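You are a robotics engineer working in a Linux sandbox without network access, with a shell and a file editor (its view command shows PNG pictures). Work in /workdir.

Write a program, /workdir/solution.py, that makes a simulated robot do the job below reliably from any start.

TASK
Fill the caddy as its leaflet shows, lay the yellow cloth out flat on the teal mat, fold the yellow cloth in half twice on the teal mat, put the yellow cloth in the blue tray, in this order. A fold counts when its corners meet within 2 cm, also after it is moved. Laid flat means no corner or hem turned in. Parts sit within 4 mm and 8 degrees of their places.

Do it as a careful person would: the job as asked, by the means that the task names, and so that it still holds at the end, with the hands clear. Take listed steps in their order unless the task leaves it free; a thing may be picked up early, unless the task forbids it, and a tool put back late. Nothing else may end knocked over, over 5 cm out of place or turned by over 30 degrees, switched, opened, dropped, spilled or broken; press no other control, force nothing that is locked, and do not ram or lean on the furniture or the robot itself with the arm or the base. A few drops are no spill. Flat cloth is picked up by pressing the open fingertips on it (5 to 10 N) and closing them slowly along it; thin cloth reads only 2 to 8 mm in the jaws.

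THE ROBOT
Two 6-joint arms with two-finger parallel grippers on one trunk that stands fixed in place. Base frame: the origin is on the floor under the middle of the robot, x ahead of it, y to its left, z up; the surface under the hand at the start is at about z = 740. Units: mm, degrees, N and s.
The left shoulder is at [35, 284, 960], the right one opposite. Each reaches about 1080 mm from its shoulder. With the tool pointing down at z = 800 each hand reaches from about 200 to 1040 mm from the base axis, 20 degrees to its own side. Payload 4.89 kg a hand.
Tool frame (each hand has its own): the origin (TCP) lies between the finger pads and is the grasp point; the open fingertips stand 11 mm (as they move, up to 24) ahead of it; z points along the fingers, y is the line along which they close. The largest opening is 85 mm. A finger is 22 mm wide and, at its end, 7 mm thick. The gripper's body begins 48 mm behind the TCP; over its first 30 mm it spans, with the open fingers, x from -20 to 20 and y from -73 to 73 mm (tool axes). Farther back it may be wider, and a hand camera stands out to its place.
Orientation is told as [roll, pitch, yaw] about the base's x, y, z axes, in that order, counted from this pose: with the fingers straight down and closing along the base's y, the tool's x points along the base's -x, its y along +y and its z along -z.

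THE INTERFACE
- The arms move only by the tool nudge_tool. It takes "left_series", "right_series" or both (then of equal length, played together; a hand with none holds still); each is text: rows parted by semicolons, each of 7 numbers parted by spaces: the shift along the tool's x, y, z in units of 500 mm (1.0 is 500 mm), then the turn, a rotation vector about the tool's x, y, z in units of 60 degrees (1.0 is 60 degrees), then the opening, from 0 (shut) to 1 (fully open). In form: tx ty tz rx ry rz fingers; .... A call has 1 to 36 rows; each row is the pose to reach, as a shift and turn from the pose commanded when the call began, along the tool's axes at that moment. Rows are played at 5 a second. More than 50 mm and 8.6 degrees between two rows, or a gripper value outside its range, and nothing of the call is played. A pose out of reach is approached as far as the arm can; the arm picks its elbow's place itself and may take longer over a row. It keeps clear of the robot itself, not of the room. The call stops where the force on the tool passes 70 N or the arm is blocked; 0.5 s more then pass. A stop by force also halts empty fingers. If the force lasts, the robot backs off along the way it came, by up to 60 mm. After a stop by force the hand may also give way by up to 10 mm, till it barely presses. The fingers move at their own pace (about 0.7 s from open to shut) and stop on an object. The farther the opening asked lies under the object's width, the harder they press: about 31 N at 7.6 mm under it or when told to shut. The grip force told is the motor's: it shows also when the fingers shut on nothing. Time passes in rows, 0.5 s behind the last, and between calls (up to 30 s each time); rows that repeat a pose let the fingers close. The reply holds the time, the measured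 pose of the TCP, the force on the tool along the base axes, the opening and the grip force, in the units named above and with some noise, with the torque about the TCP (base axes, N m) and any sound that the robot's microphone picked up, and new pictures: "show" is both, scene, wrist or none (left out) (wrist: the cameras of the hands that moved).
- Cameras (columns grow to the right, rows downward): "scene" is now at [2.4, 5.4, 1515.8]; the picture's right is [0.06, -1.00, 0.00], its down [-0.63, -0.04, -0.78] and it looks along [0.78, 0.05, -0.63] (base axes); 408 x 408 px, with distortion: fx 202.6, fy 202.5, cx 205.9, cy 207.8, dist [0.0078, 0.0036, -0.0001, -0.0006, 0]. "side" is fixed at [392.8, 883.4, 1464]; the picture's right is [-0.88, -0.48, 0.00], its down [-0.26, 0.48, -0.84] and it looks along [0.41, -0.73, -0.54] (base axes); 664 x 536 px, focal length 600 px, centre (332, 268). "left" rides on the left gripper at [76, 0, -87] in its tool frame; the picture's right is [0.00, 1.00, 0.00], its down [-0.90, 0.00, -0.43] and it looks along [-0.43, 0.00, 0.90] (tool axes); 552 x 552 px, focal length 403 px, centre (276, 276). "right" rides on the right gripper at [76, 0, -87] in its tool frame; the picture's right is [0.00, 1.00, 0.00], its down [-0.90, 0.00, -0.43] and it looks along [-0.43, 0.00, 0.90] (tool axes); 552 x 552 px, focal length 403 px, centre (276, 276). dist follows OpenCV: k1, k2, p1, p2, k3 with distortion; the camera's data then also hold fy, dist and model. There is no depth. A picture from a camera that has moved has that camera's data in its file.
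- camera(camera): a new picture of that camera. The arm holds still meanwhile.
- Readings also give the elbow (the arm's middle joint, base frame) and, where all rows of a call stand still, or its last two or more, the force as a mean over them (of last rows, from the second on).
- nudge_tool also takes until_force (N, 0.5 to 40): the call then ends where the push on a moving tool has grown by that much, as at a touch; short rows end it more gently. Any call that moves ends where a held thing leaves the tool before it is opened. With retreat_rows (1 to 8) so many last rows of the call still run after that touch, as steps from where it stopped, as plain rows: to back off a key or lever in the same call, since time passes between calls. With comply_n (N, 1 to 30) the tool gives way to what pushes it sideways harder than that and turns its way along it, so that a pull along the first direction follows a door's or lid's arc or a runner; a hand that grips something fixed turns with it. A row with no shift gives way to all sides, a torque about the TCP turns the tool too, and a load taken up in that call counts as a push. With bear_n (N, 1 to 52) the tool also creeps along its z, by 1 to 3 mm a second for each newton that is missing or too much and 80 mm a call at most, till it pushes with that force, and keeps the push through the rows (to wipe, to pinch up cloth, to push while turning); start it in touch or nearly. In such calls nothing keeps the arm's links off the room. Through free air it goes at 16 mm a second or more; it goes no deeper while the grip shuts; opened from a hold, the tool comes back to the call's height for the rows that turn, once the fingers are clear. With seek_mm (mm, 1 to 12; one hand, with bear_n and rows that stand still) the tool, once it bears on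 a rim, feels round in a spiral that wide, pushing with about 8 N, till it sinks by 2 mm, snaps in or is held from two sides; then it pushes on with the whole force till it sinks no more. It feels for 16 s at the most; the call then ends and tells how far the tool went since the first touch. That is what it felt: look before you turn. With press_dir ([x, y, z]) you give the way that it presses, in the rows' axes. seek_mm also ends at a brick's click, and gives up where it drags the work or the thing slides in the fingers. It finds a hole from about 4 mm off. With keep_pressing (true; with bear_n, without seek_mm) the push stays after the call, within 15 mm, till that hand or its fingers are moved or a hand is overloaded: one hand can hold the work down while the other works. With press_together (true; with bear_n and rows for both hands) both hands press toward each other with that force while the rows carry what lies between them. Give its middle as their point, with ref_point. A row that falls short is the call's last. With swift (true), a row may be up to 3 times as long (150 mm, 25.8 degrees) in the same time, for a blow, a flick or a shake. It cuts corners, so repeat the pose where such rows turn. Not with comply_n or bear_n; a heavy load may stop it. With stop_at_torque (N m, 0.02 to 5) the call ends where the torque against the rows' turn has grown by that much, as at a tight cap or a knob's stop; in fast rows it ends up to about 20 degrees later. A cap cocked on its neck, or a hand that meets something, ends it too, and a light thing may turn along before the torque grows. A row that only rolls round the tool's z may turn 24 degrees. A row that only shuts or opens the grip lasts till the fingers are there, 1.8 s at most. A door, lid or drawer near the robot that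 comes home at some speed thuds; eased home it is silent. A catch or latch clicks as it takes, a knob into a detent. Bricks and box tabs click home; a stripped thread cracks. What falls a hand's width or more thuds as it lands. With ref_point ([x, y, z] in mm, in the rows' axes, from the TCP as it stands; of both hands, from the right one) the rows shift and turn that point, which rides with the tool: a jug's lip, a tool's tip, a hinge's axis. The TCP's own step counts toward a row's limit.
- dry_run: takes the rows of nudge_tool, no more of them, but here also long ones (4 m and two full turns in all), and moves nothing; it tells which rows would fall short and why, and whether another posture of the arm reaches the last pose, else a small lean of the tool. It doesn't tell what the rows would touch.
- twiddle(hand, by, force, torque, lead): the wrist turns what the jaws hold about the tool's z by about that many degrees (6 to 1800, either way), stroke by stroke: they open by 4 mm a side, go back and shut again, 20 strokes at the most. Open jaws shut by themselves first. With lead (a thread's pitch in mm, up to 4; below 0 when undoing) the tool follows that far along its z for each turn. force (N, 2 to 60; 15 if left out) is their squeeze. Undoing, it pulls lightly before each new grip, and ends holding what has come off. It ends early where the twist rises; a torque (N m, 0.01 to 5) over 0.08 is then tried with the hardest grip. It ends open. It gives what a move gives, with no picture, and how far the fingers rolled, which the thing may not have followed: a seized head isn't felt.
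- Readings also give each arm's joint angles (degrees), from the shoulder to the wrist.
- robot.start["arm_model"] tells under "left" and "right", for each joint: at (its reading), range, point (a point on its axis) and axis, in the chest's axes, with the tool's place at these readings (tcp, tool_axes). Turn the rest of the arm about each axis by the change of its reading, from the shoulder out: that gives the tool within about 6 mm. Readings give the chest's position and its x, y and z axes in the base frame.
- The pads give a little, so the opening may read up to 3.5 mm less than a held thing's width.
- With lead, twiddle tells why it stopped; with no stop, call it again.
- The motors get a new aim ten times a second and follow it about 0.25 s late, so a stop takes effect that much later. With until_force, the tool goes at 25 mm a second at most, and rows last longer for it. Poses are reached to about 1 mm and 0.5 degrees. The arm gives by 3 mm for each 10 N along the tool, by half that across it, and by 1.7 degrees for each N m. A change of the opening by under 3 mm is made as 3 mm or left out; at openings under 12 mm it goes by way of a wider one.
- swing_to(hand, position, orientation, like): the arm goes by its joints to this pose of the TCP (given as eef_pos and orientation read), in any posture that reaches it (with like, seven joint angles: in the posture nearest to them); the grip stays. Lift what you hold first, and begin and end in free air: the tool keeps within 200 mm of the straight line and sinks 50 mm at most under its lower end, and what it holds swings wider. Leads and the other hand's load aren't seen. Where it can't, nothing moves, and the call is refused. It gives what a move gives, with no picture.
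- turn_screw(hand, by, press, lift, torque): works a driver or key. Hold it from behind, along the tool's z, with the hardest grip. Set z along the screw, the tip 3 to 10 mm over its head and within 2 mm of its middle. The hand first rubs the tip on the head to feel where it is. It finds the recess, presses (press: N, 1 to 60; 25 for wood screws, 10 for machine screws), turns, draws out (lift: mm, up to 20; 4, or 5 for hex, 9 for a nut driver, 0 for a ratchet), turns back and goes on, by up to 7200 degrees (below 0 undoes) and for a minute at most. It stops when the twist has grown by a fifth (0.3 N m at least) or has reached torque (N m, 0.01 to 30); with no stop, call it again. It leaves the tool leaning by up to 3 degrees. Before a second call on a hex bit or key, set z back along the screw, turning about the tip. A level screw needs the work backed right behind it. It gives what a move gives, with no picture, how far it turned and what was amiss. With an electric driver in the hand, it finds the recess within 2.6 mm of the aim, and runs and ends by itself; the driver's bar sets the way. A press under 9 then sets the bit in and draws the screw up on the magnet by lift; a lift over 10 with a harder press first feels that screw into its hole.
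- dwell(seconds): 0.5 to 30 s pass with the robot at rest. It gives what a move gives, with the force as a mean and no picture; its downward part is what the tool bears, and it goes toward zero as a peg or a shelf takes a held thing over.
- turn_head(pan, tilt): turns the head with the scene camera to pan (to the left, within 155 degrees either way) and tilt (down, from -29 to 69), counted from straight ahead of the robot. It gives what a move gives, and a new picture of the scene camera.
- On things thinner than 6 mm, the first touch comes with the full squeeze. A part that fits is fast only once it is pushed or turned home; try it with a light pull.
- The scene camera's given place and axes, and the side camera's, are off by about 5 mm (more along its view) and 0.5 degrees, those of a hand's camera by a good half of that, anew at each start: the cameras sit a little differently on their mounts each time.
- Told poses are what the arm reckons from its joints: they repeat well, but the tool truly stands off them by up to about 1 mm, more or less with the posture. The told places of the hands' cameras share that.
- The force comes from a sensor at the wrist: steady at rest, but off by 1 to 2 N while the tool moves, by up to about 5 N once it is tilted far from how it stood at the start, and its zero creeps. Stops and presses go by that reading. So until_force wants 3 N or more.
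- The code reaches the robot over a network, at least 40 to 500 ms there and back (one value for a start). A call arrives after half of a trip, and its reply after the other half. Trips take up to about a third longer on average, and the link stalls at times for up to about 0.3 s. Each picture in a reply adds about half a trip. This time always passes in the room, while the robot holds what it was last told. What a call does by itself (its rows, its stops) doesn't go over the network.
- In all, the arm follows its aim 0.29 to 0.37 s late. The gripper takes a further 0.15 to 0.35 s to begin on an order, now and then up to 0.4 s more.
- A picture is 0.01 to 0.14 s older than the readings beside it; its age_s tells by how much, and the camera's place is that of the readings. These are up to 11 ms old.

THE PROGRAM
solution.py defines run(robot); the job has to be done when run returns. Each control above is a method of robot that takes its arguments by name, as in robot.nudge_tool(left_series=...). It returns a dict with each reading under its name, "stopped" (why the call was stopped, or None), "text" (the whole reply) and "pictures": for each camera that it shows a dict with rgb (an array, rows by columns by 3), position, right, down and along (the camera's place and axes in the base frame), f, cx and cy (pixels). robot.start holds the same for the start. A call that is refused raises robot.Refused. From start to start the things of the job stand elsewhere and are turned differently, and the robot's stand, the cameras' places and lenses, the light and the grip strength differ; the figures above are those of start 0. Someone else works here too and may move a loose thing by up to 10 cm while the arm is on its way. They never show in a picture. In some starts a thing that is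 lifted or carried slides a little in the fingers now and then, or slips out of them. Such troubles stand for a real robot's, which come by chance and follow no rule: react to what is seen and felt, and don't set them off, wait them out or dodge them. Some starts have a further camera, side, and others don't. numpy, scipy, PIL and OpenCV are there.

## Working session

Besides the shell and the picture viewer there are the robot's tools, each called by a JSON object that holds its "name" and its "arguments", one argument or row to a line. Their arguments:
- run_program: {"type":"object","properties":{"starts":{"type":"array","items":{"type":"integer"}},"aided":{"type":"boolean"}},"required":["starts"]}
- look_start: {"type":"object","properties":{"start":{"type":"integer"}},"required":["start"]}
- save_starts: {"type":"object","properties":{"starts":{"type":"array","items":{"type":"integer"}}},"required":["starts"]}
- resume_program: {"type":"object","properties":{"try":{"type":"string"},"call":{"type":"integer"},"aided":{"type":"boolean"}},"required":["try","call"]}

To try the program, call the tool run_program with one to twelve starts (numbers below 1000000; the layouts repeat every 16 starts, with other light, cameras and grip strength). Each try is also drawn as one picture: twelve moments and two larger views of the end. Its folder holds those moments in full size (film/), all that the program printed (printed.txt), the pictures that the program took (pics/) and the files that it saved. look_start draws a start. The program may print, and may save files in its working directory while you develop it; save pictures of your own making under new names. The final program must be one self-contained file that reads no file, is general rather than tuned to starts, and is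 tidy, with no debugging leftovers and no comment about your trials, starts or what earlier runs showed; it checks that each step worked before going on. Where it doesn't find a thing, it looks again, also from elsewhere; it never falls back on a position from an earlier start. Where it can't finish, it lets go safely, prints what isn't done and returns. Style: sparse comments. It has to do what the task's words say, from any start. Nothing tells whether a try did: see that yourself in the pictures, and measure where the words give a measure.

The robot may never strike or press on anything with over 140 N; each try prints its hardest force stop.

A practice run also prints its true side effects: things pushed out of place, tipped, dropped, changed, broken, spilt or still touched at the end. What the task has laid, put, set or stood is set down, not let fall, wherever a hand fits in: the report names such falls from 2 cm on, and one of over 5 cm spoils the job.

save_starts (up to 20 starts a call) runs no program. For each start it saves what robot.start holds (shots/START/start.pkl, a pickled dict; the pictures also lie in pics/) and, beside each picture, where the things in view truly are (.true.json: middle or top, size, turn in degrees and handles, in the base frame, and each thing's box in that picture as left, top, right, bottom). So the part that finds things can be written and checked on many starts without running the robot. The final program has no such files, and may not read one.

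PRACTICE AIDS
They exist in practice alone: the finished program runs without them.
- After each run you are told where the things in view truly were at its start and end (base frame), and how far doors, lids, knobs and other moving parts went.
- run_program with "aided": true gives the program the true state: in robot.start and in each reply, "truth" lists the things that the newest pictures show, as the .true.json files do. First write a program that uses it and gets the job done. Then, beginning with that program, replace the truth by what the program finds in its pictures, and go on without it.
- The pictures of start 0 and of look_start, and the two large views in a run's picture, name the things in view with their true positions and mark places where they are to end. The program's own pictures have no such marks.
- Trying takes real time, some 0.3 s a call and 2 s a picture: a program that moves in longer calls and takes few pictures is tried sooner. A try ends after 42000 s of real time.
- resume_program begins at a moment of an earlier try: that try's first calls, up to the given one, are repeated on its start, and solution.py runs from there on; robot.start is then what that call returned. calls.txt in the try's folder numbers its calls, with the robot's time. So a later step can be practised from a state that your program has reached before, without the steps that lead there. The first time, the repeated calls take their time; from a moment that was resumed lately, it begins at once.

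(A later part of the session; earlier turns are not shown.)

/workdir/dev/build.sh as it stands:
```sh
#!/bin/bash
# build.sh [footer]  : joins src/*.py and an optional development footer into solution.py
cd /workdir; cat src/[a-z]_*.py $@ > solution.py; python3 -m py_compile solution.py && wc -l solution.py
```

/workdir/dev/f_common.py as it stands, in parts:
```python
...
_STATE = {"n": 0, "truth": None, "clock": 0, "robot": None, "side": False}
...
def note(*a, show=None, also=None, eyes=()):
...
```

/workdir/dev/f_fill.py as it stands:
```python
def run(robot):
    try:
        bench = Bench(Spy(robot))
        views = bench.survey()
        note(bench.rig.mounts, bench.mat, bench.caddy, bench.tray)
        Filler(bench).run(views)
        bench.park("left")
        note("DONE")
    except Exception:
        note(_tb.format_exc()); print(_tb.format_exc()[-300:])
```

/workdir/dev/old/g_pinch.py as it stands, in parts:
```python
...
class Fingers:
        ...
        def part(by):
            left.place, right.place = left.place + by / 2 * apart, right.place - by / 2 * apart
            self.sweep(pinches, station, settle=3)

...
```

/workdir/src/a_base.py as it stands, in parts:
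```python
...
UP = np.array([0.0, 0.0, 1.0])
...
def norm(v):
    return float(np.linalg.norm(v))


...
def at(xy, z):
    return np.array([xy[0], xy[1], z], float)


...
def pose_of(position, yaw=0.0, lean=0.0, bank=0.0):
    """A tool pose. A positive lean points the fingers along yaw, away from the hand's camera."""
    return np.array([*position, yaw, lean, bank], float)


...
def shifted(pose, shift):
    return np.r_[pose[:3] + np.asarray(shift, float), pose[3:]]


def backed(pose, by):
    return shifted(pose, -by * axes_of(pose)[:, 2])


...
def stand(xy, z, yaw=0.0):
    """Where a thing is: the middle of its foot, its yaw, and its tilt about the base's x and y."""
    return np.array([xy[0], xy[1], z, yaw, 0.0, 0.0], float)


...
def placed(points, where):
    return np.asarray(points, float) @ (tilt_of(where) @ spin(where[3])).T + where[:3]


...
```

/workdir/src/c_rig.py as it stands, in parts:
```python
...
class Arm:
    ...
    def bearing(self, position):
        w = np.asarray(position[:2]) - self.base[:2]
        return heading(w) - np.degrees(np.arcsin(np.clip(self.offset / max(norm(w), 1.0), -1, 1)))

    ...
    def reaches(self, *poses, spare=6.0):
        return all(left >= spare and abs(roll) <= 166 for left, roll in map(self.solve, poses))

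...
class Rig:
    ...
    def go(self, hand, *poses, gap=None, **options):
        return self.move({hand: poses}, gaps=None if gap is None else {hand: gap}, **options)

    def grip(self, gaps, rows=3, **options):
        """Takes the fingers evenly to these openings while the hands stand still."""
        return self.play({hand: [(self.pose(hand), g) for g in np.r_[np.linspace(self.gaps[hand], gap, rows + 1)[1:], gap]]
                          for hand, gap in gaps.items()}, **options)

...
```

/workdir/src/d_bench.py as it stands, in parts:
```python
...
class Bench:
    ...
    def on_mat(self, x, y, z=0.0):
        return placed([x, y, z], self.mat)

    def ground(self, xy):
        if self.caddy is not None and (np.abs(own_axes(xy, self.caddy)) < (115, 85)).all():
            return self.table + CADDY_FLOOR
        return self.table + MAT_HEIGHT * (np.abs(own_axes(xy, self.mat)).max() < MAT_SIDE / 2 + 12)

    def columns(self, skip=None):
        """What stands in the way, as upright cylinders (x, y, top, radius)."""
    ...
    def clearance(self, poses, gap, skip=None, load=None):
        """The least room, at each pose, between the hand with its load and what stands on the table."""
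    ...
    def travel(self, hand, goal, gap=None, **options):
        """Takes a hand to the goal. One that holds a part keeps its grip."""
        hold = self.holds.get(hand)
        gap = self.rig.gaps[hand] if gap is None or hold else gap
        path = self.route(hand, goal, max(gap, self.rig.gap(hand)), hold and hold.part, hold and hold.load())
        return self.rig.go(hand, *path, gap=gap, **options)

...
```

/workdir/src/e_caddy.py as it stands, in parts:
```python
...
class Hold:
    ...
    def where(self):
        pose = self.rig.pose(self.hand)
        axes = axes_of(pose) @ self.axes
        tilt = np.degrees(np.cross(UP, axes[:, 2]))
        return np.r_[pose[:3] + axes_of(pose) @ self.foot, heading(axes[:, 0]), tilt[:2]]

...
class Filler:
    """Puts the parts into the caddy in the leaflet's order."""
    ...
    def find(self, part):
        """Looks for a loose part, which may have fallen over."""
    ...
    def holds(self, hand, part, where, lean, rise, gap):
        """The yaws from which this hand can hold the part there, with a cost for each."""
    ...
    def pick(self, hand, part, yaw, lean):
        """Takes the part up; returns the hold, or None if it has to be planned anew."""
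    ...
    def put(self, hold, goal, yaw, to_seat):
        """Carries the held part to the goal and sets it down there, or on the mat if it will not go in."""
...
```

```bash
cd /workdir && cat src/g_fingers.py src/h_cloth.py
```

```text
# ---------------------------------------------------------------- handling cloth

OUTER = {"left": 1.0, "right": -1.0}


class Grip:
    """Where a hand's fingertips are, in the mat's axes. They close along out, and a bank points them away from it."""

    def __init__(self, place, z, side, out=180.0, lean=0.0, bank=0.0):
        self.place, self.z, self.side, self.out = np.array(place[:2], float), z, side, out
        self.lean, self.bank = lean, bank

    def but(self, **changes):
        changed = copy.copy(self)
        vars(changed).update(changes)
        return changed


def middle_of(grips):
    return np.mean([grip.place for grip in grips.values()], 0)


def moved(grips, shift, angle=0.0):
    """The same grips, turned about their middle and shifted together."""
    middle = middle_of(grips)
    return {hand: grip.but(place=middle + shift + spin(angle)[:2, :2] @ (grip.place - middle), out=grip.out + angle)
            for hand, grip in grips.items()}


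def abreast(middle, span, z, lean=0.0):
    return {hand: Grip(middle + np.array([0.0, side * span / 2]), z, side, lean=lean) for hand, side in OUTER.items()}


class Fingers:
    """The ways in which the hands take, slide, carry and let go of cloth."""

    GIVE = 0.3

    def __init__(self, bench):
        self.bench, self.rig = bench, bench.rig

    def pose(self, grip, gap=0.0, above=0.0):
        out = self.bench.mat[3] + grip.out
        yaw = out + 90 * grip.side
        axes = turn(at(toward(out + 90), 0), grip.bank) @ axes_of(pose_of((0, 0, 0), yaw, grip.lean))
        tips = self.bench.on_mat(*grip.place, grip.z + above + 11 * abs(axes[2, 0]))
        pose = pose_with(tips - tip_ahead(gap) * axes[:, 2], axes)
        pose[3] = yaw + wrap(pose[3] - yaw)
        return pose

    def ground(self, grip):
        return self.bench.ground(self.bench.on_mat(*grip.place))

    def tips(self, hand):
        """Where the shut fingertips are, in the mat's axes."""
        tips = backed(self.rig.pose(hand), -tip_ahead(0))[:3]
        return at(own_axes(tips, self.bench.mat), tips[2] - self.bench.table)

    def in_reach(self, hand, pose):
        """The pose, tipped outward about the shut fingertips as far as the arm needs."""
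        arm, tips = self.rig.arms[hand], backed(pose, -tip_ahead(0))[:3]
        for tilt in range(0, 63, 3):
            axes = turn(at(toward(arm.bearing(tips) - 90), 0), tilt) @ axes_of(pose)
            tipped = backed(pose_with(tips, axes), tip_ahead(0))
            if arm.solve(tipped)[0] >= 12 or axes[2, 2] > -0.55:
                break
        return tipped

    @staticmethod
    def check(stopped):
        if stopped:
            raise Setback(stopped)

    def holds(self, hand):
        return self.rig.gaps[hand] == 0 and self.rig.gap(hand) > 0.6

    def rise(self, *hands, by=70.0):
        self.rig.move({h: [self.in_reach(h, shifted(self.rig.pose(h), z * UP)) for z in (15, by)] for h in hands},
                      step=22, settle=0)

    # -- a pinch from above

    def orient(self, hand, grip, gap):
        """Gives the grip its best side for the camera and its best lean; returns what they cost."""
        arm, best = self.rig.arms[hand], (np.inf, grip.side, 0.0)
        for lean in (0, 8, -8, 16, -16, 24, -24, 31, -31, 37, -37):
            for side in (1, -1) if abs(lean) / 7 < best[0] else ():
                poses = [self.pose(grip.but(side=side, lean=lean), *how) for how in ((gap, 0), (0, 25))]
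                if arm.reaches(*poses, spare=9):
                    room = self.bench.clearance(poses[:1], gap)[0]
                    cost = abs(lean) / 7 + abs(arm.solve(poses[0])[1]) / 120 + max(0, 24 - room) / 3
                    if room > 6 and cost < best[0]:
                        best = (cost, side, lean)
        cost, grip.side, grip.lean = best
        return cost

    def hover(self, hand, grip, back):
        pose = self.rig.arms[hand].within(backed(self.pose(grip, WIDE), back), 12)
        self.check(self.bench.travel(hand, pose, WIDE, settle=2))
        return self.rig.view(hand)

    def pinch(self, hand, grip, gap, force=8.0):
        """Presses the open fingertips on the cloth and shuts them along it."""
        rig = self.rig
        self.check(rig.go(hand, self.in_reach(hand, self.pose(grip, gap, 60)), self.pose(grip, gap, 22),
                          gap=gap, step=18, settle=3))
        zero = rig.force(hand)[2]
        rig.go(hand, self.pose(grip, gap, -8), step=5, until_force=3)
        for _ in range(4):
            push = rig.force(hand)[2] - zero
            note("press", round(push, 1), self.tips(hand))
            if abs(push - force) < 0.25 * force:
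                break
            rig.go(hand, shifted(rig.pose(hand), -(self.GIVE * (force - push) + 1.3 * (push < 2)) * UP), settle=2)
        here, gaps = rig.pose(hand), np.linspace(gap, 0, int(gap / 4.4) + 2)
        rig.play({hand: [(backed(here, tip_ahead(a) - tip_ahead(gap)), b) for a, b in zip(gaps, gaps[1:])]
                  + [(backed(here, tip_ahead(0) - tip_ahead(gap)), 0.0)] * 3})
        self.rise(hand, by=30)
        note("@@pinched", grip.place, grip.out, grip.lean, rig.gap(hand))
        return self.holds(hand)

    # -- at the table's edge

    def slide(self, presses, gap, shift, angle=0.0):
        """Presses the fingertips lightly on the cloth, and moves it with them."""
        rig = self.rig
        above = {h: [self.in_reach(h, self.pose(p, gap, 70)), self.pose(p, gap, 25)] for h, p in presses.items()}
        self.check(rig.move(above, gaps=dict.fromkeys(presses, gap), step=30, settle=1))
        zero = {h: rig.force(h) for h in presses}
        rig.move({h: [self.pose(p, gap, 5)] for h, p in presses.items()}, step=8, settle=0)
        bearing = {"bear_n": 6.5}
        if len(presses) == 1:
            bearing["press_dir"] = [float(v) for v in -UP @ axes_of(rig.pose(*presses))]
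        for _ in range(4):
            rig.move({h: [rig.pose(h)] for h in presses}, settle=5, **bearing)
            if min((rig.force(h) - zero[h])[2] for h in presses) > 2.5:
                break
        sunk = {h: (rig.pose(h) - self.pose(p, gap))[2] - self.ground(p) for h, p in presses.items()}
        note("pressed", [(p.z, rig.force(h) - zero[h]) for h, p in presses.items()])
        reach = norm(shift) + np.radians(abs(angle)) * max(norm(p.place - middle_of(presses)) for p in presses.values())
        shares = np.linspace(0, 1, 2 + int(max(reach, abs(angle) * 1.3) / 9))[1:]
        ways = [moved(presses, share * shift, share * angle) for share in shares]
        rig.play({h: [(self.pose(way[h], gap, sunk[h] + self.ground(way[h])), gap) for way in ways + ways[-1:]]
                  for h in presses}, **bearing)
        note("@@slid", shift, angle, rig.reply["stopped"], [(self.tips(h), rig.force(h) - zero[h]) for h in presses])
        self.rise(*presses)

    def clamp(self, grips, gap=66.0, bank=62.0):
        """Takes cloth that droops over the table's edge by its faces: the lower finger comes up under it."""
        rig = self.rig

        def poses(*stations):
            return {hand: [self.pose(grip.but(place=grip.place + (g / 2 * toward(bank)[0] - out, 0), bank=bank), g,
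                                     g / 2 * toward(bank)[1] + above) for out, above, g in stations]
                    for hand, grip in grips.items()}

        self.check(rig.move(poses((45, 40, gap), (45, -42, gap)), gaps=dict.fromkeys(grips, gap)))
        self.check(rig.move(poses((0, -42, gap)), step=8, until_force=8))
        note("@@under", [g.place for g in grips.values()], eyes=grips)
        self.check(rig.move(poses((0, -17, gap), (8, 0, gap)), step=7, settle=0))
        note("@@scooped", eyes=grips)
        gaps = np.r_[np.linspace(gap, 0, 4)[1:], 0]
        rig.play({hand: list(zip(way, gaps)) for hand, way in poses(*[(8, 0, g) for g in gaps]).items()})
        note("@@clamped", [rig.gap(h) for h in grips], eyes=grips)

    def lift(self, grips):
        self.sweep(grips, (8, 10, 62), (-8, 45, 55), settle=0)

    # -- in the air

    def sweep(self, grips, *stations, step=20, settle=2):
        """Carries the cloth through stations: how far toward out from the grips, how high, and how banked."""
        self.check(self.rig.move({
            hand: [self.in_reach(hand, self.pose(grip.but(place=grip.place + along * toward(grip.out), bank=bank), 0, above))
                   for along, above, bank in stations] for hand, grip in grips.items()}, step=step, settle=settle))
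        note("@@swept" if settle else "swept", stations[-1], [(self.rig.gap(h), self.tips(h).round()) for h in grips])
        if not all(map(self.holds, grips)):
            raise Setback("the cloth has slipped from the fingers")

    def stretch(self, most):
        """Parts the hands till the cloth between them is taut; returns how far apart they may stay."""
        rig = self.rig
        span = norm(self.tips("left") - self.tips("right"))
        apart = at(toward(self.bench.mat[3] + 90), 0) * max(most - span, 0) / 2
        stopped = rig.move({h: [shifted(rig.pose(h), side * apart)] for h, side in OUTER.items()}, step=3, until_force=3)
        note("stretch", span, norm(self.tips("left") - self.tips("right")), stopped, rig.force("left"), rig.force("right"))
        return norm(self.tips("left") - self.tips("right")) - (10 if stopped else 4)

    def drop(self, *hands):
        self.rig.grip(dict.fromkeys(hands, 50.0), rows=1)
        self.rise(*hands)

    def slip_out(self, grips, rising=0.1):
        """Lifts the upper finger off the cloth and draws the lower one out from under it."""
        rig, rows = self.rig, {}
        for hand, grip in grips.items():
            gap, here = rig.gap(hand) + 16, rig.pose(hand)
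            closing = axes_of(here)[:, 1]
            here = shifted(here, 8 * closing * np.sign(closing[2]))
            out = at(toward(self.bench.mat[3] + grip.out), rising)
            rows[hand] = [(shifted(here, far * out), gap) for far in (0, 0, 0, 0, 5, 10, 16, 23, 30, 38)]
        rig.play(rows)
        self.rise(*grips)


# ---------------------------------------------------------------- spreading, folding and putting away the cloth

class Cloth:
    """The work on the cloth. It is taken by its faces where it has been made to stand over the table's edge."""

    TOP, OVERHANG, STANDOFF = MAT_HEIGHT + 1, 23.0, 3.0
    # How deep a hem lies in the jaws, and how far from its corners it is held for folding and for spreading.
    DEPTH, INSET, CLEAR = 9.0, 20.0, 42.0
    STEPS = ("the cloth is not laid flat", "it is not folded once", "it is not folded twice", "it is not in the tray")

    def __init__(self, bench):
        self.bench, self.rig, self.fingers = bench, bench.rig, Fingers(bench)
        self.edge = bench.edge
        self.lane = -np.clip(0.15 * bench.mat[1], -15, 30)
        self.xy = np.array([140.0, -320.0])
        self.misses, self.done, self.shoved = 0, 0, False

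    def run(self):
        for _ in range(3):
            self.done = 0
            outline = self.spread()
            try:
                for step in (self.fold_once, self.fold_again, self.put_away):
                    self.done += 1
                    outline = step(outline)
                return
            except Setback as setback:
                note("@@SETBACK", setback)
                self.set_down()
        raise Trouble("the cloth went wrong three times")

    # -- looking

    def outline(self, views, layers=1):
        outline = Outline(self.bench, views, self.xy, THICKNESS[layers])
        if not outline.found:
            raise Setback("the cloth is not where it was")
        return outline

    def find(self, layers=1):
        """The cloth's whole outline, wherever it lies, as the right hand sees it from two sides or more."""
        bench, arm, views = self.bench, self.rig.arms["right"], []

        def sighted(view, xy):
            outline = Outline(bench, [view], own_axes(xy, bench.mat), THICKNESS[layers])
            return outline.middle if outline.found else None

        bench.park("left")
        for yaw in (0, 90, -50, 140, 30):
            xy = bench.on_mat(*self.xy)[:2]
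            views.append(bench.look("right", xy, 410, roll=yaw - arm.bearing(xy)))
            outline = Outline(bench, views, self.xy, THICKNESS[layers])
            if not outline.found:
                self.xy, views = bench.search("yellow cloth", sighted, xy), []
                bench.park("left")
            elif outline.whole and len(views) > 1:
                break
            else:
                self.xy = outline.middle if outline.whole else (outline.middle + outline.points[outline.cut].mean(0)) / 2
        outline = self.outline(views, layers)
        self.xy = outline.middle
        note("@find", len(views), round(outline.share, 2), show=outline)
        return outline

    def watch(self, hands, x, y, span, bank):
        """What these hands see from well above the table, their cameras looking in from both sides."""
        fingers, ways = self.fingers, {}
        for hand in hands:
            side = OUTER[hand]
            own = y + side * span / 2
            if len(hands) == 1:
                own = side * max(side * own, side * fingers.tips(other(hand))[1] + 180)
            ways[hand] = [fingers.in_reach(hand, fingers.pose(Grip((x, own), 0.0, side, bank=bank), WIDE, 250))]
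        if len(hands) > 1 and fingers.tips("left")[1] - fingers.tips("right")[1] < 150:
            ways = {h: [shifted(self.rig.pose(h), (0, 70 * OUTER[h], 40))] + way for h, way in ways.items()}
        stopped = self.rig.move(ways, gaps=dict.fromkeys(hands, WIDE), step=44, settle=3)
        fingers.check(stopped != SHORT and stopped)
        return {hand: self.rig.view(hand) for hand in hands}

    def watch_edge(self, hands, y, span):
        self.xy = np.array([self.edge + 120, y])
        return self.watch(hands, self.edge - 75, y, span, 25)

    def see(self, xy, layers=1):
        """The outline of the cloth that has been laid down here."""
        self.xy = np.array(xy)
        outline = self.outline(self.watch(HANDS, xy[0] - 45, xy[1], 220, 10).values(), layers)
        note("@see", round(outline.share, 2), outline.whole, sides_of(outline.box())[:2], sides_of(outline.quad()).round(),
             [(round(c.angle), round(c.blunt), round(c.merit, 1)) for c in outline.corners], show=outline)
        self.xy = outline.middle
        return outline

    # -- taking

    def take_heap(self, outline):
        """Pinches the cloth near a tip that sticks out, and a little off the cloth's diagonal."""
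        fingers = self.fingers
        gap = min(40.0 + 10 * self.misses, 70)
        tip = max(outline.points, key=lambda p: norm(p - outline.middle) - 0.5 * norm(p))
        near = outline.points[np.abs(np.linalg.norm(outline.points - tip, axis=1) - 50) < 3]
        inward = unit(near.mean(0) - tip)
        target = tip + (gap / 2 + 21) * inward - 14 * left_of(inward) * np.sign(left_of(inward)[0])
< truncated lines 310-357 >
...              else:
                    fingers.sweep(grips, (step, held[2] - self.TOP, -15), settle=0)
                    step = max(step, 0)
            if step:
                fingers.slide({hand: Grip(press, self.TOP, -1, 90, lean=22.0)}, 12.0, np.array([-step, 0]))
                slid = step > 0
            outline = self.outline(self.watch_edge([hand], tip[1], 200).values())
            note("@tip", outline.points[:, 0].min() - self.edge, show=outline)
        raise Setback("the cloth does not slide")

    def slide_hem(self, left, right, overhang=None):
        """Slides the hem between these corners over the table's edge; returns its y."""
        middle, span, out = (left + right) / 2, norm(left - right), heading(left - right) + 90
        if overhang is None:
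            # How far a drooping hem hangs cannot be seen, so it comes back onto the table first.
            overhang = self.OVERHANG if min(left[0], right[0]) > self.edge - 8 else -25.0
        goal = np.array([self.edge - overhang, np.clip(middle[1], self.lane - 25, self.lane + 25)])
        behind = self.edge + 18 - min(goal[0], left[0], right[0])
        if span > 200:
            presses = {h: Grip(goal + (behind, side * (span / 2 - 42)), self.TOP, -1, 90) for h, side in OUTER.items()}
        else:
            if middle[0] + behind > -MAT_SIDE / 2 - 12:
                # Fingertips that step off the mat would drag the top layer alone.
                behind = 15 - MAT_SIDE / 2 - goal[0]
            presses = {"right": Grip(goal + (behind, 0), self.TOP, -1, 90)}
        self.slide_to(presses, goal, middle, out, 40.0 if span > 200 else 76.0)
        return goal[1]

    def slide_to(self, presses, goal, middle, out, gap):
        """Slides a hem from middle, facing out, to the goal, facing the robot. The presses are given at their end."""
        angle, end = wrap(180 - out), middle_of(presses)
        start = middle + spin(-angle)[:2, :2] @ (end - goal)
        self.fingers.slide(moved(presses, start - end, -angle), gap, end - start, angle)
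        self.shoved = goal[0] < self.edge

    def hem_at_edge(self, hands, y, inset, layers):
        """The grips for the hem near the table's edge, how far it stands over at each, and its ends."""
        views = self.watch_edge(hands, y, 220 * (len(hands) - 1))
        box = self.outline(views.values(), layers).box()
        own = {hand: self.outline([views.get(hand, views["right"])], layers) for hand in HANDS}
        corners = {hand: own[hand].tip_near(xy) for hand, xy in zip(HANDS, box)}
        lean = np.clip((250 + 2 * inset - norm(box[0] - box[1])) / 6, 0, 24) * (len(hands) - 1)
        grips = {hand: Grip((self.edge - self.STANDOFF, corners[hand][1] - OUTER[hand] * inset), 2.0, OUTER[hand], lean=lean)
                 for hand in hands}
        over = np.array([self.edge - own[hand].nearest_at(grip.place[1]) for hand, grip in grips.items()])
        note("@hem", over, [c.round() for c in corners.values()], show=own["left"], also=own["right"])
        ends = list(corners.values())
        if len(hands) > 1 and np.isfinite(over).all():
            ends = [np.array([self.edge - o, end[1]]) for o, end in zip(over, ends)]
        return grips, over, ends

    def take_hem(self, y, inset, layers):
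        """Takes the hem that lies about the table's edge, this far in from its corners; returns the grips."""
        fingers, stacked = self.fingers, layers > 2
        hands, aim = (["right"], self.OVERHANG + 4) if stacked else (HANDS, self.OVERHANG)
        for attempt in range(8):
            grips, over, ends = self.hem_at_edge(hands, y, inset, layers)
            least = aim - (4 if stacked else 16 if self.shoved else 10)
            if least < over.min() and over.max() < aim + 10 + 3 * stacked:
                fingers.clamp(grips)
                gaps = [self.rig.gap(hand) for hand in hands]
                shallow = stacked and gaps[0] < 2.35 and aim < self.OVERHANG + 10
                if all(map(fingers.holds, hands)) and max(gaps) < 6 and not shallow:
                    fingers.lift(grips)
                    return grips
                fingers.slip_out(grips)
                if max(gaps) >= 6:
                    # A crease that stands on end keeps the jaws from gripping the layers around it.
                    inset += 14 * (attempt + 1) * (-1) ** attempt
                elif stacked:
                    aim = self.OVERHANG + 11
                else:
                    aim, y = self.OVERHANG - 3, self.slide_hem(*ends, -25.0)
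            else:
                y = self.slide_hem(*ends, aim if stacked or over.max() < 8 else None)
        raise Setback("the hem cannot be taken")

    def set_down(self):
        """Lays on the mat whatever the hands may still hold, and frees them."""
        rig, fingers = self.rig, self.fingers
        for hand in HANDS:
            x, _, z = fingers.tips(hand)
            if rig.gaps[hand] == 0 and z < 85 and x > self.edge - 20:
                fingers.drop(hand)
        holding = [hand for hand in HANDS if rig.gaps[hand] == 0]
        for hand in HANDS:
            if hand not in holding:
                self.bench.park(hand)
        if holding:
            self.xy = np.array([60.0, self.lane])
            grips = abreast(self.xy, 170 * (len(holding) - 1), self.TOP)
            rig.move({h: [fingers.in_reach(h, fingers.pose(grips[h], 0, z)) for z in (fingers.tips(h)[2], 15)]
                      for h in holding}, step=20)
            fingers.drop(*holding)

    # -- spreading

    def lowest(self, grips):
        """How low the hands may go here."""
        return next((z for z in range(15, 150, 15)
                     if self.bench.clearance([self.fingers.pose(g, 50, z) for g in grips.values()], 50).min() > 15), 150)

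    def trail(self, hands):
        """Hangs the cloth from these hands before the table, and draws it up over the edge; returns its y."""
        fingers, front, self.shoved = self.fingers, np.array([self.edge - 55, self.lane - 15]), False
        if len(hands) == 1:
            hand, side = hands[0], OUTER[hands[0]]
            fingers.sweep({hand: Grip(front, self.TOP, side)}, (0, 410, 0), step=28)
            fingers.sweep({hand: Grip(front, self.TOP, side)}, (0, 220, 0), (-100, 120, 0), step=28, settle=0)
            fingers.sweep({hand: Grip(front + (370, side * 125), self.TOP, side, lean=10.0)}, (0, 90, -10))
            return front[1] + side * 35
        span = np.clip(norm(fingers.tips("left") - fingers.tips("right")) - 25, 170, 300)
        fingers.sweep(abreast(front, span, self.TOP, 25), (-120, 170, 15), (0, 320, 0), step=26)
        span = fingers.stretch(410)
        fingers.sweep(abreast(front, span, self.TOP, 25), (0, 305, 0), (-10, 190, 0), step=24, settle=0)
        grips = abreast(front + (370 if span < 305 else 300, 0), span, self.TOP, 10)
        height = self.lowest(grips)
        fingers.sweep(grips, (130, max(80, height), -5), (0, height, -5), step=18)
        return front[1]

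    def open_out(self, outline):
        """The lowest tip of a hanging cloth is a corner; hung by that and one more spot, it is a neighbouring corner."""
        fingers, hands = self.fingers, ["right"]
        self.take_heap(outline)
        for _ in range(8):
            y = self.trail(hands)
            if len(hands) > 1:
                fingers.drop(hands.pop(0))
            free = other(hands[0])
            outline = self.outline(self.watch_edge([free], y, 60).values())
            note("@trailed", round(outline.share, 2), outline.points[:, 0].min() - self.edge, outline.open_hem(), show=outline)
            if outline.open_hem():
                self.set_down()
                return y
            self.take_tip(free, outline)
            hands = [hand for hand in hands if fingers.holds(hand)] + [free]
        raise Setback("the cloth does not open out")

    def lay_flat(self, y):
        """Hangs the cloth by its near hem, with its side hems free to fall open, and lays it toward the robot."""
        fingers = self.fingers
        grips = self.take_hem(y, self.CLEAR, 1)
        middle, hang = np.array([-MAT_SIDE / 2 + 38, self.lane]), CLOTH_SIDE - self.DEPTH
        span = grips["left"].place[1] - grips["right"].place[1]
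        fingers.sweep(abreast(middle, span, self.TOP, 8), (20, 190, 30), (-100, hang + 40, 15), step=26)
        grips = abreast(middle, fingers.stretch(span + 6), self.TOP, 8)
        fingers.sweep(grips, (-130, hang + 40, 15), (-298, hang + 35, 25), (-300, hang + 7, 25), step=24, settle=4)
        fingers.sweep(grips, (-245, hang - 30, 25), (-120, 122, 35), (-25, 22, 50), (0, 8, 52), step=18)
        fingers.slip_out(grips)
        return self.see(middle + (CLOTH_SIDE / 2 - self.DEPTH, 0))

    def turn_over(self, y):
        """Brings the far hem to the front, so that the near one gets its turn to hang free."""
        self.take_hem(y, self.CLEAR, 1)
        y = self.trail(HANDS)
        self.fingers.drop(*HANDS)
        return y

    def spread(self):
        """Returns the outline of the flat cloth."""
        outline, lays = None, 0
        for _ in range(12):
            try:
                outline = outline or self.find()
                if np.abs(outline.points).max() < MAT_SIDE / 2 + 4 and outline.flat(lenience=max(0, lays - 1)):
                    return outline
                y = self.slide_hem(*outline.quad()[:2]) if outline.open_hem() else self.open_out(outline)
                if lays and outline.open_hem():
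                    y = self.turn_over(y)
                outline, lays = self.lay_flat(y), lays + 1
            except Setback as setback:
                note("@@SETBACK", setback)
                self.set_down()
                outline = None
        raise Trouble("the cloth will not lie flat")

    # -- folding

    def fold(self, y, layers, near, allowance=0.0):
        """Hangs the cloth by its near hem, draws half of it up over the table's edge and brings the hem back over that."""
        fingers, thickness = self.fingers, THICKNESS[layers]
        grips = self.take_hem(y, self.INSET, layers)
        offsets = {hand: np.array([-self.DEPTH, side * self.INSET]) for hand, side in OUTER.items()}
        hang, rest = CLOTH_SIDE - self.DEPTH, CLOTH_SIDE / 2 - self.DEPTH
        grips = {hand: grip.but(z=MAT_HEIGHT + thickness) for hand, grip in grips.items()}
        grips = moved(grips, (near + self.DEPTH, self.lane) - middle_of(grips))
        front = near + self.DEPTH - self.edge + 50
        fingers.sweep(grips, (front - 40, 190, 30), (front, hang + 25, 8), step=24, settle=3)
        fingers.sweep(grips, (front, hang - 35, 0), (-60, hang - 35, -5), (-rest - 28, rest + 8, -5),
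                      (-rest + 25, rest - 4, -8), step=16, settle=3)
        lower = {}
        for hand, grip in grips.items():
            outline = self.outline([self.rig.view(hand)], layers)
            corner = outline.corner_near(grip.place + offsets[hand], 55)
            note("@lower", hand, corner and (corner.tip - grip.place - offsets[hand], corner.tip, corner.merit), show=outline)
            if corner is None:
                raise Setback("the lower hem does not lie flat")
            lower[hand] = corner.tip
        upper = {hand: grip.place + offsets[hand] for hand, grip in grips.items()}
        angle = heading(lower["left"] - lower["right"]) - heading(upper["left"] - upper["right"])
        ends = np.mean([lower[h] - spin(angle)[:2, :2] @ offsets[h] for h in HANDS], 0) + (allowance, 0)
        grips = moved(grips, ends - middle_of(grips), angle)
        fingers.sweep(grips, (-rest + 30, rest - 8, 5), (-65, 90, 25), (-30, 48, 42), step=14)
        fingers.sweep(grips, (0, 9 + thickness, 50), step=10)
        note("@@placed", eyes=grips)
        fingers.slip_out(grips)
        outline = self.see(ends + (rest / 2, 0), 2 * layers)
        if np.abs(sides_of(outline.box())[:2] - (CLOTH_SIDE / layers, CLOTH_SIDE / 2)).max() > 35:
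            raise Setback("the fold is not even")
        return outline

    def fold_once(self, flat):
        note("@FLAT")
        return self.fold(self.slide_hem(*flat.quad()[:2]), 1, -168.0)

    def fold_again(self, strip):
        """Turns the doubled cloth so that one end stands over the edge, and folds it from there."""
        note("@FOLD1")
        box, goal = strip.box(), np.array([self.edge - self.OVERHANG, self.lane])
        near, ends = ("right", box[1:3]) if self.bench.mat[1] > 0 else ("left", box[[3, 0]])
        presses = {near: Grip(goal + (50, 0), self.TOP, -1, 90, 8), other(near): Grip(goal + (262, 0), self.TOP, -1, 90)}
        self.slide_to(presses, goal, ends.mean(0), heading(ends[0] - ends[1]) + 90, 64.0)
        # Two layers reach farther as they settle.
        return self.fold(goal[1], 2, -176.0, allowance=5.5)

    def put_away(self, stack):
        bench, fingers = self.bench, self.fingers
        note("@FOLD2")
        bench.park("left")
        fingers.slide({"right": Grip(stack.box().mean(0), self.TOP, -1, 0)}, 76.0, np.zeros(2), 180)
        grips = self.take_hem(stack.middle[1], CLOTH_SIDE / 4, 4)
        hang = CLOTH_SIDE / 2 - self.DEPTH
        fingers.sweep(grips, (-60, 110, 35), (-90, hang + 60, 10), settle=0)
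        for _ in range(4):
            out, tray = 180 + wrap(bench.tray[3] - bench.mat[3], 90), own_axes(bench.tray, bench.mat)
            grips = {"right": Grip(tray + 58 * toward(out), TRAY_FLOOR, -1, out)}
            fingers.sweep(grips, (-150, hang + 70, 10), step=26, settle=3)
            if self.tray_stands():
                break
        # The tray's far rim combs the free corners straight.
        fingers.sweep(grips, (-215, hang + 60, 10), (-215, hang - 8, 10), step=16)
        fingers.sweep(grips, (-130, hang - 12, 15), (-55, hang - 60, 25), (0, 12, 40), step=14)
        fingers.slip_out(grips, 0.9)
        self.xy = tray
        outline = self.find(4)
        note("@TRAY", sides_of(outline.box())[:2])
        rim = placed(np.c_[outline.points, np.zeros(len(outline.points))], bench.mat)
        if np.abs(own_axes(rim, bench.tray)).max() > TRAY_SIDE / 2 + 4:
            raise Setback("the cloth is not in the tray")
        if sides_of(outline.box()).max() > CLOTH_SIDE / 2 + 9.5:
            raise Setback("the layers have shifted")

    def tray_stands(self):
        """Looks past the hanging cloth at the tray, notes where it is, and tells whether it has stayed."""
        bench, view = self.bench, self.rig.view("right")
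        view.clear *= cv2.dilate(view.colour("yellow"), np.ones((13, 13))) < 0.3
        was = bench.tray
        fits = [TRAY.fit([view], where, reaches=(14, 7, 4, 2))
                for where, _ in TRAY.candidates([view], was[:3], 130)]
        best = max(fits, key=lambda where: np.prod(TRAY.support(view, where)))
        note("@tray", best - was, TRAY.support(view, best))
        if TRAY.support(view, best)[0] > 0.6:
            bench.tray = best
        return norm(bench.tray[:2] - was[:2]) < 8
```

```bash
cd /workdir && cat > dev/f_lay.py <<'E'
_bring = Filler.bring; _done = set(); _rng = np.random.default_rng()
def _set_up(self, part):
    bench, rig = self.bench, self.rig
    if part.name not in _done:
        _done.add(part.name)
        if part.kind == "mould":
            pot = bench.parts[int(_rng.choice([1, 3]))]
            goals = [stand(placed([8, s * (23.5 + pot.radius + 9), 0], part.where), part.where[2]) for s in (1, -1)]
            cols = bench.columns(pot); goals = [g for g in goals if (np.linalg.norm(cols[:, :2] - g[:2], axis=1) - cols[:, 3]).min() > pot.radius + 3]
            plan = goals and self.plan("left", pot, goals)
            hold = plan and self.pick("left", pot, plan[2], plan[1])
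            if hold: self.put(hold, plan[0], plan[3], False); note("CROWDED", pot.name, pot.where[:2], part.where[:4])
        elif part.kind == "pot":
            picks = self.holds("left", part, part.where, 42, 60, part.opening)
            if picks:
                hold = self.pick("left", part, part.where[3] + min(picks, key=picks.get), 42)
                for _ in range(300 if hold else 0):
                    xy = bench.on_mat(*_rng.uniform((-110, -60), (60, 170)))[:2]; cols = bench.columns(part)
                    pose = pose_of(at(xy, bench.table + 36), rig.arms["left"].bearing(xy) + _rng.uniform(-150, 150), -44)
                    if (np.linalg.norm(cols[:, :2] - xy, axis=1) - cols[:, 3]).min() > 60 and rig.arms["left"].reaches(pose, backed(pose, 70), spare=20) and bench.clearance([pose, backed(pose, 50)], 70, part).min() > 10:
                        bench.travel("left", shifted(pose, 25 * UP), step=24); rig.go("left", pose, step=8); rig.grip({"left": 62}, rows=1); rig.go("left", backed(pose, 60))
                        del bench.holds["left"]; part.where = stand(xy, bench.ground(xy)); note("DROPPED", part.name, xy, pose[3]); self.find(part); return
    _bring(self, part)
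Filler.bring = _set_up
_find = Filler.find
def _found(self, part):
    _find(self, part); t = next((t for t in _STATE["truth"] if t["name"].startswith(part.colour) and part.kind in t["name"] and "block" not in t["name"]), None)
    note("truth", t and (t["centre"], t["tilt"], t["yaw"]))
Filler.find = _found
E
dev/build.sh dev/f_common.py dev/f_lay.py dev/f_fill.py
```

```text
2176 solution.py
```

{"name": "run_program", "arguments": {
  "starts": [3,6,12,15],
  "aided": true
}}

```text
start 3: the program ran to its end; ended at 341 s after 165 calls; force stops 0; side effects: none; picture: runs/052_start3/film.png
truly, at the start (base frame, mm): pouring caddy middle [857.0, 603.0, 762.0], turned 168.0 degrees; three-well mould middle [876.0, 88.0, 750.0], turned -162.0 degrees; pink silicone cup middle [886.0, 303.0, 773.0], turned 136.0 degrees; pink mica pot middle [726.0, 116.0, 762.0], turned -56.0 degrees; pink stirring rod middle [634.0, 433.0, 800.0], turned -1.0 degrees; white silicone cup middle [675.0, 349.0, 773.0], turned -83.0 degrees; white mica pot middle [735.0, 225.0, 762.0], turned 131.0 degrees; white stirring rod middle [635.0, 489.0, 800.0], turned -1.0 degrees; yellow cloth middle [959.0, -214.0, 761.0], its own corners [[880.0, -217.0, 741.0], [910.0, -323.0, 752.0], [971.0, -279.0, 795.0], [999.0, -83.0, 741.0]], 30% lying open; teal mat top [820.0, 150.0, 742.0], turned -90.0 degrees; pour tray top [730.0, -185.0, 744.0], turned -90.0 degrees; rod block middle [634.0, 461.0, 757.0], turned -91.0 degrees; blue tray middle [730.0, -185.0, 751.0], turned -90.0 degrees
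truly, at the end (base frame, mm): pouring caddy middle [857.0, 603.0, 762.0], turned 168.0 degrees; three-well mould middle [866.0, 649.0, 760.0], turned 168.0 degrees; pink silicone cup middle [924.0, 546.0, 783.0], turned 154.0 degrees; pink mica pot middle [950.0, 631.0, 772.0], turned -28.0 degrees; pink stirring rod middle [870.0, 548.0, 807.0], turned 17.0 degrees; white silicone cup middle [772.0, 578.0, 783.0], turned -61.0 degrees; white mica pot middle [782.0, 667.0, 772.0], turned 159.0 degrees; white stirring rod middle [822.0, 559.0, 807.0], turned 8.0 degrees; yellow cloth middle [959.0, -214.0, 761.0], its own corners [[880.0, -217.0, 741.0], [910.0, -323.0, 752.0], [971.0, -279.0, 795.0], [999.0, -83.0, 741.0]], 30% lying open; teal mat top [820.0, 150.0, 742.0], turned -90.0 degrees; pour tray top [730.0, -185.0, 744.0], turned -90.0 degrees; rod block middle [634.0, 461.0, 757.0], turned -91.0 degrees; blue tray middle [730.0, -185.0, 751.0], turned -90.0 degrees

start 6: the program ran to its end; ended at 264 s after 120 calls; force stops 0; side effects: none; picture: runs/052_start6/film.png
truly, at the start (base frame, mm): pouring caddy middle [906.0, 602.0, 762.0], turned -97.0 degrees; three-well mould middle [874.0, 244.0, 750.0], turned -80.0 degrees; pink silicone cup middle [783.0, 276.0, 773.0], turned 179.0 degrees; pink mica pot middle [906.0, 110.0, 762.0], turned -49.0 degrees; pink stirring rod middle [685.0, 500.0, 800.0], turned -28.0 degrees; white silicone cup middle [688.0, 347.0, 773.0], turned -108.0 degrees; white mica pot middle [723.0, 63.0, 762.0], turned -12.0 degrees; white stirring rod middle [712.0, 550.0, 800.0], turned -28.0 degrees; yellow cloth middle [959.0, -151.0, 762.0], its own corners [[894.0, -136.0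, 741.0], [931.0, -242.0, 756.0], [1002.0, -158.0, 767.0], [1000.0, -22.0, 741.0]], 25% lying open; teal mat top [820.0, 200.0, 742.0], turned -90.0 degrees; pour tray top [730.0, -135.0, 744.0], turned -90.0 degrees; rod block middle [698.0, 525.0, 757.0], turned -118.0 degrees; blue tray middle [730.0, -135.0, 751.0], turned -90.0 degrees
truly, at the end (base frame, mm): pouring caddy middle [906.0, 602.0, 762.0], turned -97.0 degrees; three-well mould middle [860.0, 607.0, 760.0], turned -97.0 degrees; pink silicone cup middle [783.0, 276.0, 773.0], turned 179.0 degrees; pink mica pot middle [870.0, 693.0, 772.0], turned 15.0 degrees; pink stirring rod middle [685.0, 500.0, 800.0], turned -28.0 degrees; white silicone cup middle [857.0, 469.0, 765.0], turned -20.0 degrees; white mica pot middle [850.0, 522.0, 772.0], turned 62.0 degrees; white stirring rod middle [712.0, 550.0, 800.0], turned -28.0 degrees; yellow cloth middle [959.0, -151.0, 762.0], its own corners [[894.0, -136.0, 741.0], [931.0, -242.0, 756.0], [1002.0, -158.0, 767.0], [1000.0, -22.0, 741.0]], 25% lying open; teal mat top [820.0, 200.0, 742.0], turned -90.0 degrees; pour tray top [730.0, -135.0, 744.0], turned -90.0 degrees; rod block middle [698.0, 525.0, 757.0], turned -118.0 degrees; caddy leaflet middle [1128.0, 419.0, 873.0], turned -92.0 degrees; blue tray middle [730.0, -135.0, 751.0], turned -90.0 degrees
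                    ~~~~~~~~~~~~~~~~~^^^^^^^^^^^^^^^^^^^^^^^^^^^^^^^^^^^^^^^^^^^^^^^^^^^^^^^^^^^^^^^
  File "solution.py", line 1098, in plan_upright
    raise Trouble(f"the {part.name} has fallen where it cannot be stood up")
<run_path>.Trouble: the white cup has fallen where it cannot be stood up

start 12: the program ran to its end; ended at 432 s after 198 calls; force stops 0; side effects: none; picture: runs/052_start12/film.png
truly, at the start (base frame, mm): pouring caddy middle [889.0, 602.0, 762.0], turned 113.0 degrees; three-well mould middle [864.0, 256.0, 750.0], turned 130.0 degrees; pink silicone cup middle [755.0, 335.0, 773.0], turned -108.0 degrees; pink mica pot middle [757.0, 64.0, 762.0], turned 136.0 degrees; pink stirring rod middle [675.0, 451.0, 800.0], turned -3.0 degrees; white silicone cup middle [638.0, 193.0, 773.0], turned 22.0 degrees; white mica pot middle [764.0, 219.0, 762.0], turned 32.0 degrees; white stirring rod middle [678.0, 507.0, 800.0], turned -3.0 degrees; yellow cloth middle [1006.0, -96.0, 763.0], its own corners [[933.0, -108.0, 741.0], [1002.0, -208.0, 748.0], [972.0, -177.0, 767.0], [1030.0, 46.0, 745.0]], 23% lying open; teal mat top [820.0, 200.0, 742.0], turned -90.0 degrees; pour tray top [730.0, -135.0, 744.0], turned -90.0 degrees; blue tray middle [730.0, -135.0, 751.0], turned -90.0 degrees; rod block middle [676.0, 479.0, 757.0], turned -93.0 degrees
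truly, at the end (base frame, mm): pouring caddy middle [889.0, 602.0, 762.0], turned 113.0 degrees; three-well mould middle [932.0, 620.0, 760.0], turned 113.0 degrees; pink silicone cup middle [880.0, 514.0, 783.0], turned -125.0 degrees; pink mica pot middle [965.0, 542.0, 772.0], turned 108.0 degrees; pink stirring rod middle [852.0, 560.0, 807.0], turned -10.0 degrees; white silicone cup middle [819.0, 658.0, 783.0], turned 91.0 degrees; white mica pot middle [898.0, 699.0, 772.0], turned -52.0 degrees; white stirring rod middle [833.0, 604.0, 807.0], turned -20.0 degrees; yellow cloth middle [1006.0, -96.0, 763.0], its own corners [[933.0, -108.0, 741.0], [1002.0, -208.0, 748.0], [972.0, -177.0, 767.0], [1030.0, 46.0, 745.0]], 23% lying open; teal mat top [820.0, 200.0, 742.0], turned -90.0 degrees; pour tray top [730.0, -135.0, 744.0], turned -90.0 degrees; rod block middle [676.0, 479.0, 757.0], turned -93.0 degrees; blue tray middle [730.0, -135.0, 751.0], turned -90.0 degrees

start 15: the program ran to its end; ended at 411 s after 194 calls; force stops 0; side effects: none; picture: runs/052_start15/film.png
truly, at the start (base frame, mm): pouring caddy middle [871.0, 593.0, 762.0], turned -161.0 degrees; three-well mould middle [952.0, 239.0, 750.0], turned -116.0 degrees; pink silicone cup middle [835.0, 294.0, 773.0], turned -148.0 degrees; pink mica pot middle [855.0, 54.0, 762.0], turned 171.0 degrees; pink stirring rod middle [637.0, 447.0, 800.0], turned 10.0 degrees; white silicone cup middle [746.0, 198.0, 773.0], turned -65.0 degrees; white mica pot middle [663.0, 286.0, 762.0], turned 60.0 degrees; white stirring rod middle [627.0, 502.0, 800.0], turned 10.0 degrees; yellow cloth middle [981.0, -69.0, 762.0], its own corners [[916.0, -93.0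, 746.0], [994.0, -179.0, 744.0], [926.0, -133.0, 783.0], [1003.0, 41.0, 743.0]], 21% lying open; teal mat top [820.0, 200.0, 742.0], turned -90.0 degrees; pour tray top [730.0, -135.0, 744.0], turned -90.0 degrees; rod block middle [632.0, 475.0, 757.0], turned -80.0 degrees; blue tray middle [730.0, -135.0, 751.0], turned -90.0 degrees
truly, at the end (base frame, mm): pouring caddy middle [871.0, 593.0, 762.0], turned -161.0 degrees; three-well mould middle [855.0, 637.0, 760.0], turned -161.0 degrees; pink silicone cup middle [957.0, 579.0, 783.0], turned -128.0 degrees; pink mica pot middle [936.0, 666.0, 772.0], turned -141.0 degrees; pink stirring rod middle [910.0, 553.0, 807.0], turned 49.0 degrees; white silicone cup middle [811.0, 528.0, 783.0], turned -36.0 degrees; white mica pot middle [773.0, 609.0, 772.0], turned 84.0 degrees; white stirring rod middle [864.0, 538.0, 807.0], turned 69.0 degrees; yellow cloth middle [981.0, -69.0, 762.0], its own corners [[916.0, -93.0, 746.0], [994.0, -179.0, 744.0], [926.0, -133.0, 783.0], [1003.0, 41.0, 743.0]], 21% lying open; teal mat top [820.0, 200.0, 742.0], turned -90.0 degrees; pour tray top [730.0, -135.0, 744.0], turned -90.0 degrees; rod block middle [632.0, 475.0, 757.0], turned -80.0 degrees; blue tray middle [730.0, -135.0, 751.0], turned -90.0 degrees
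```

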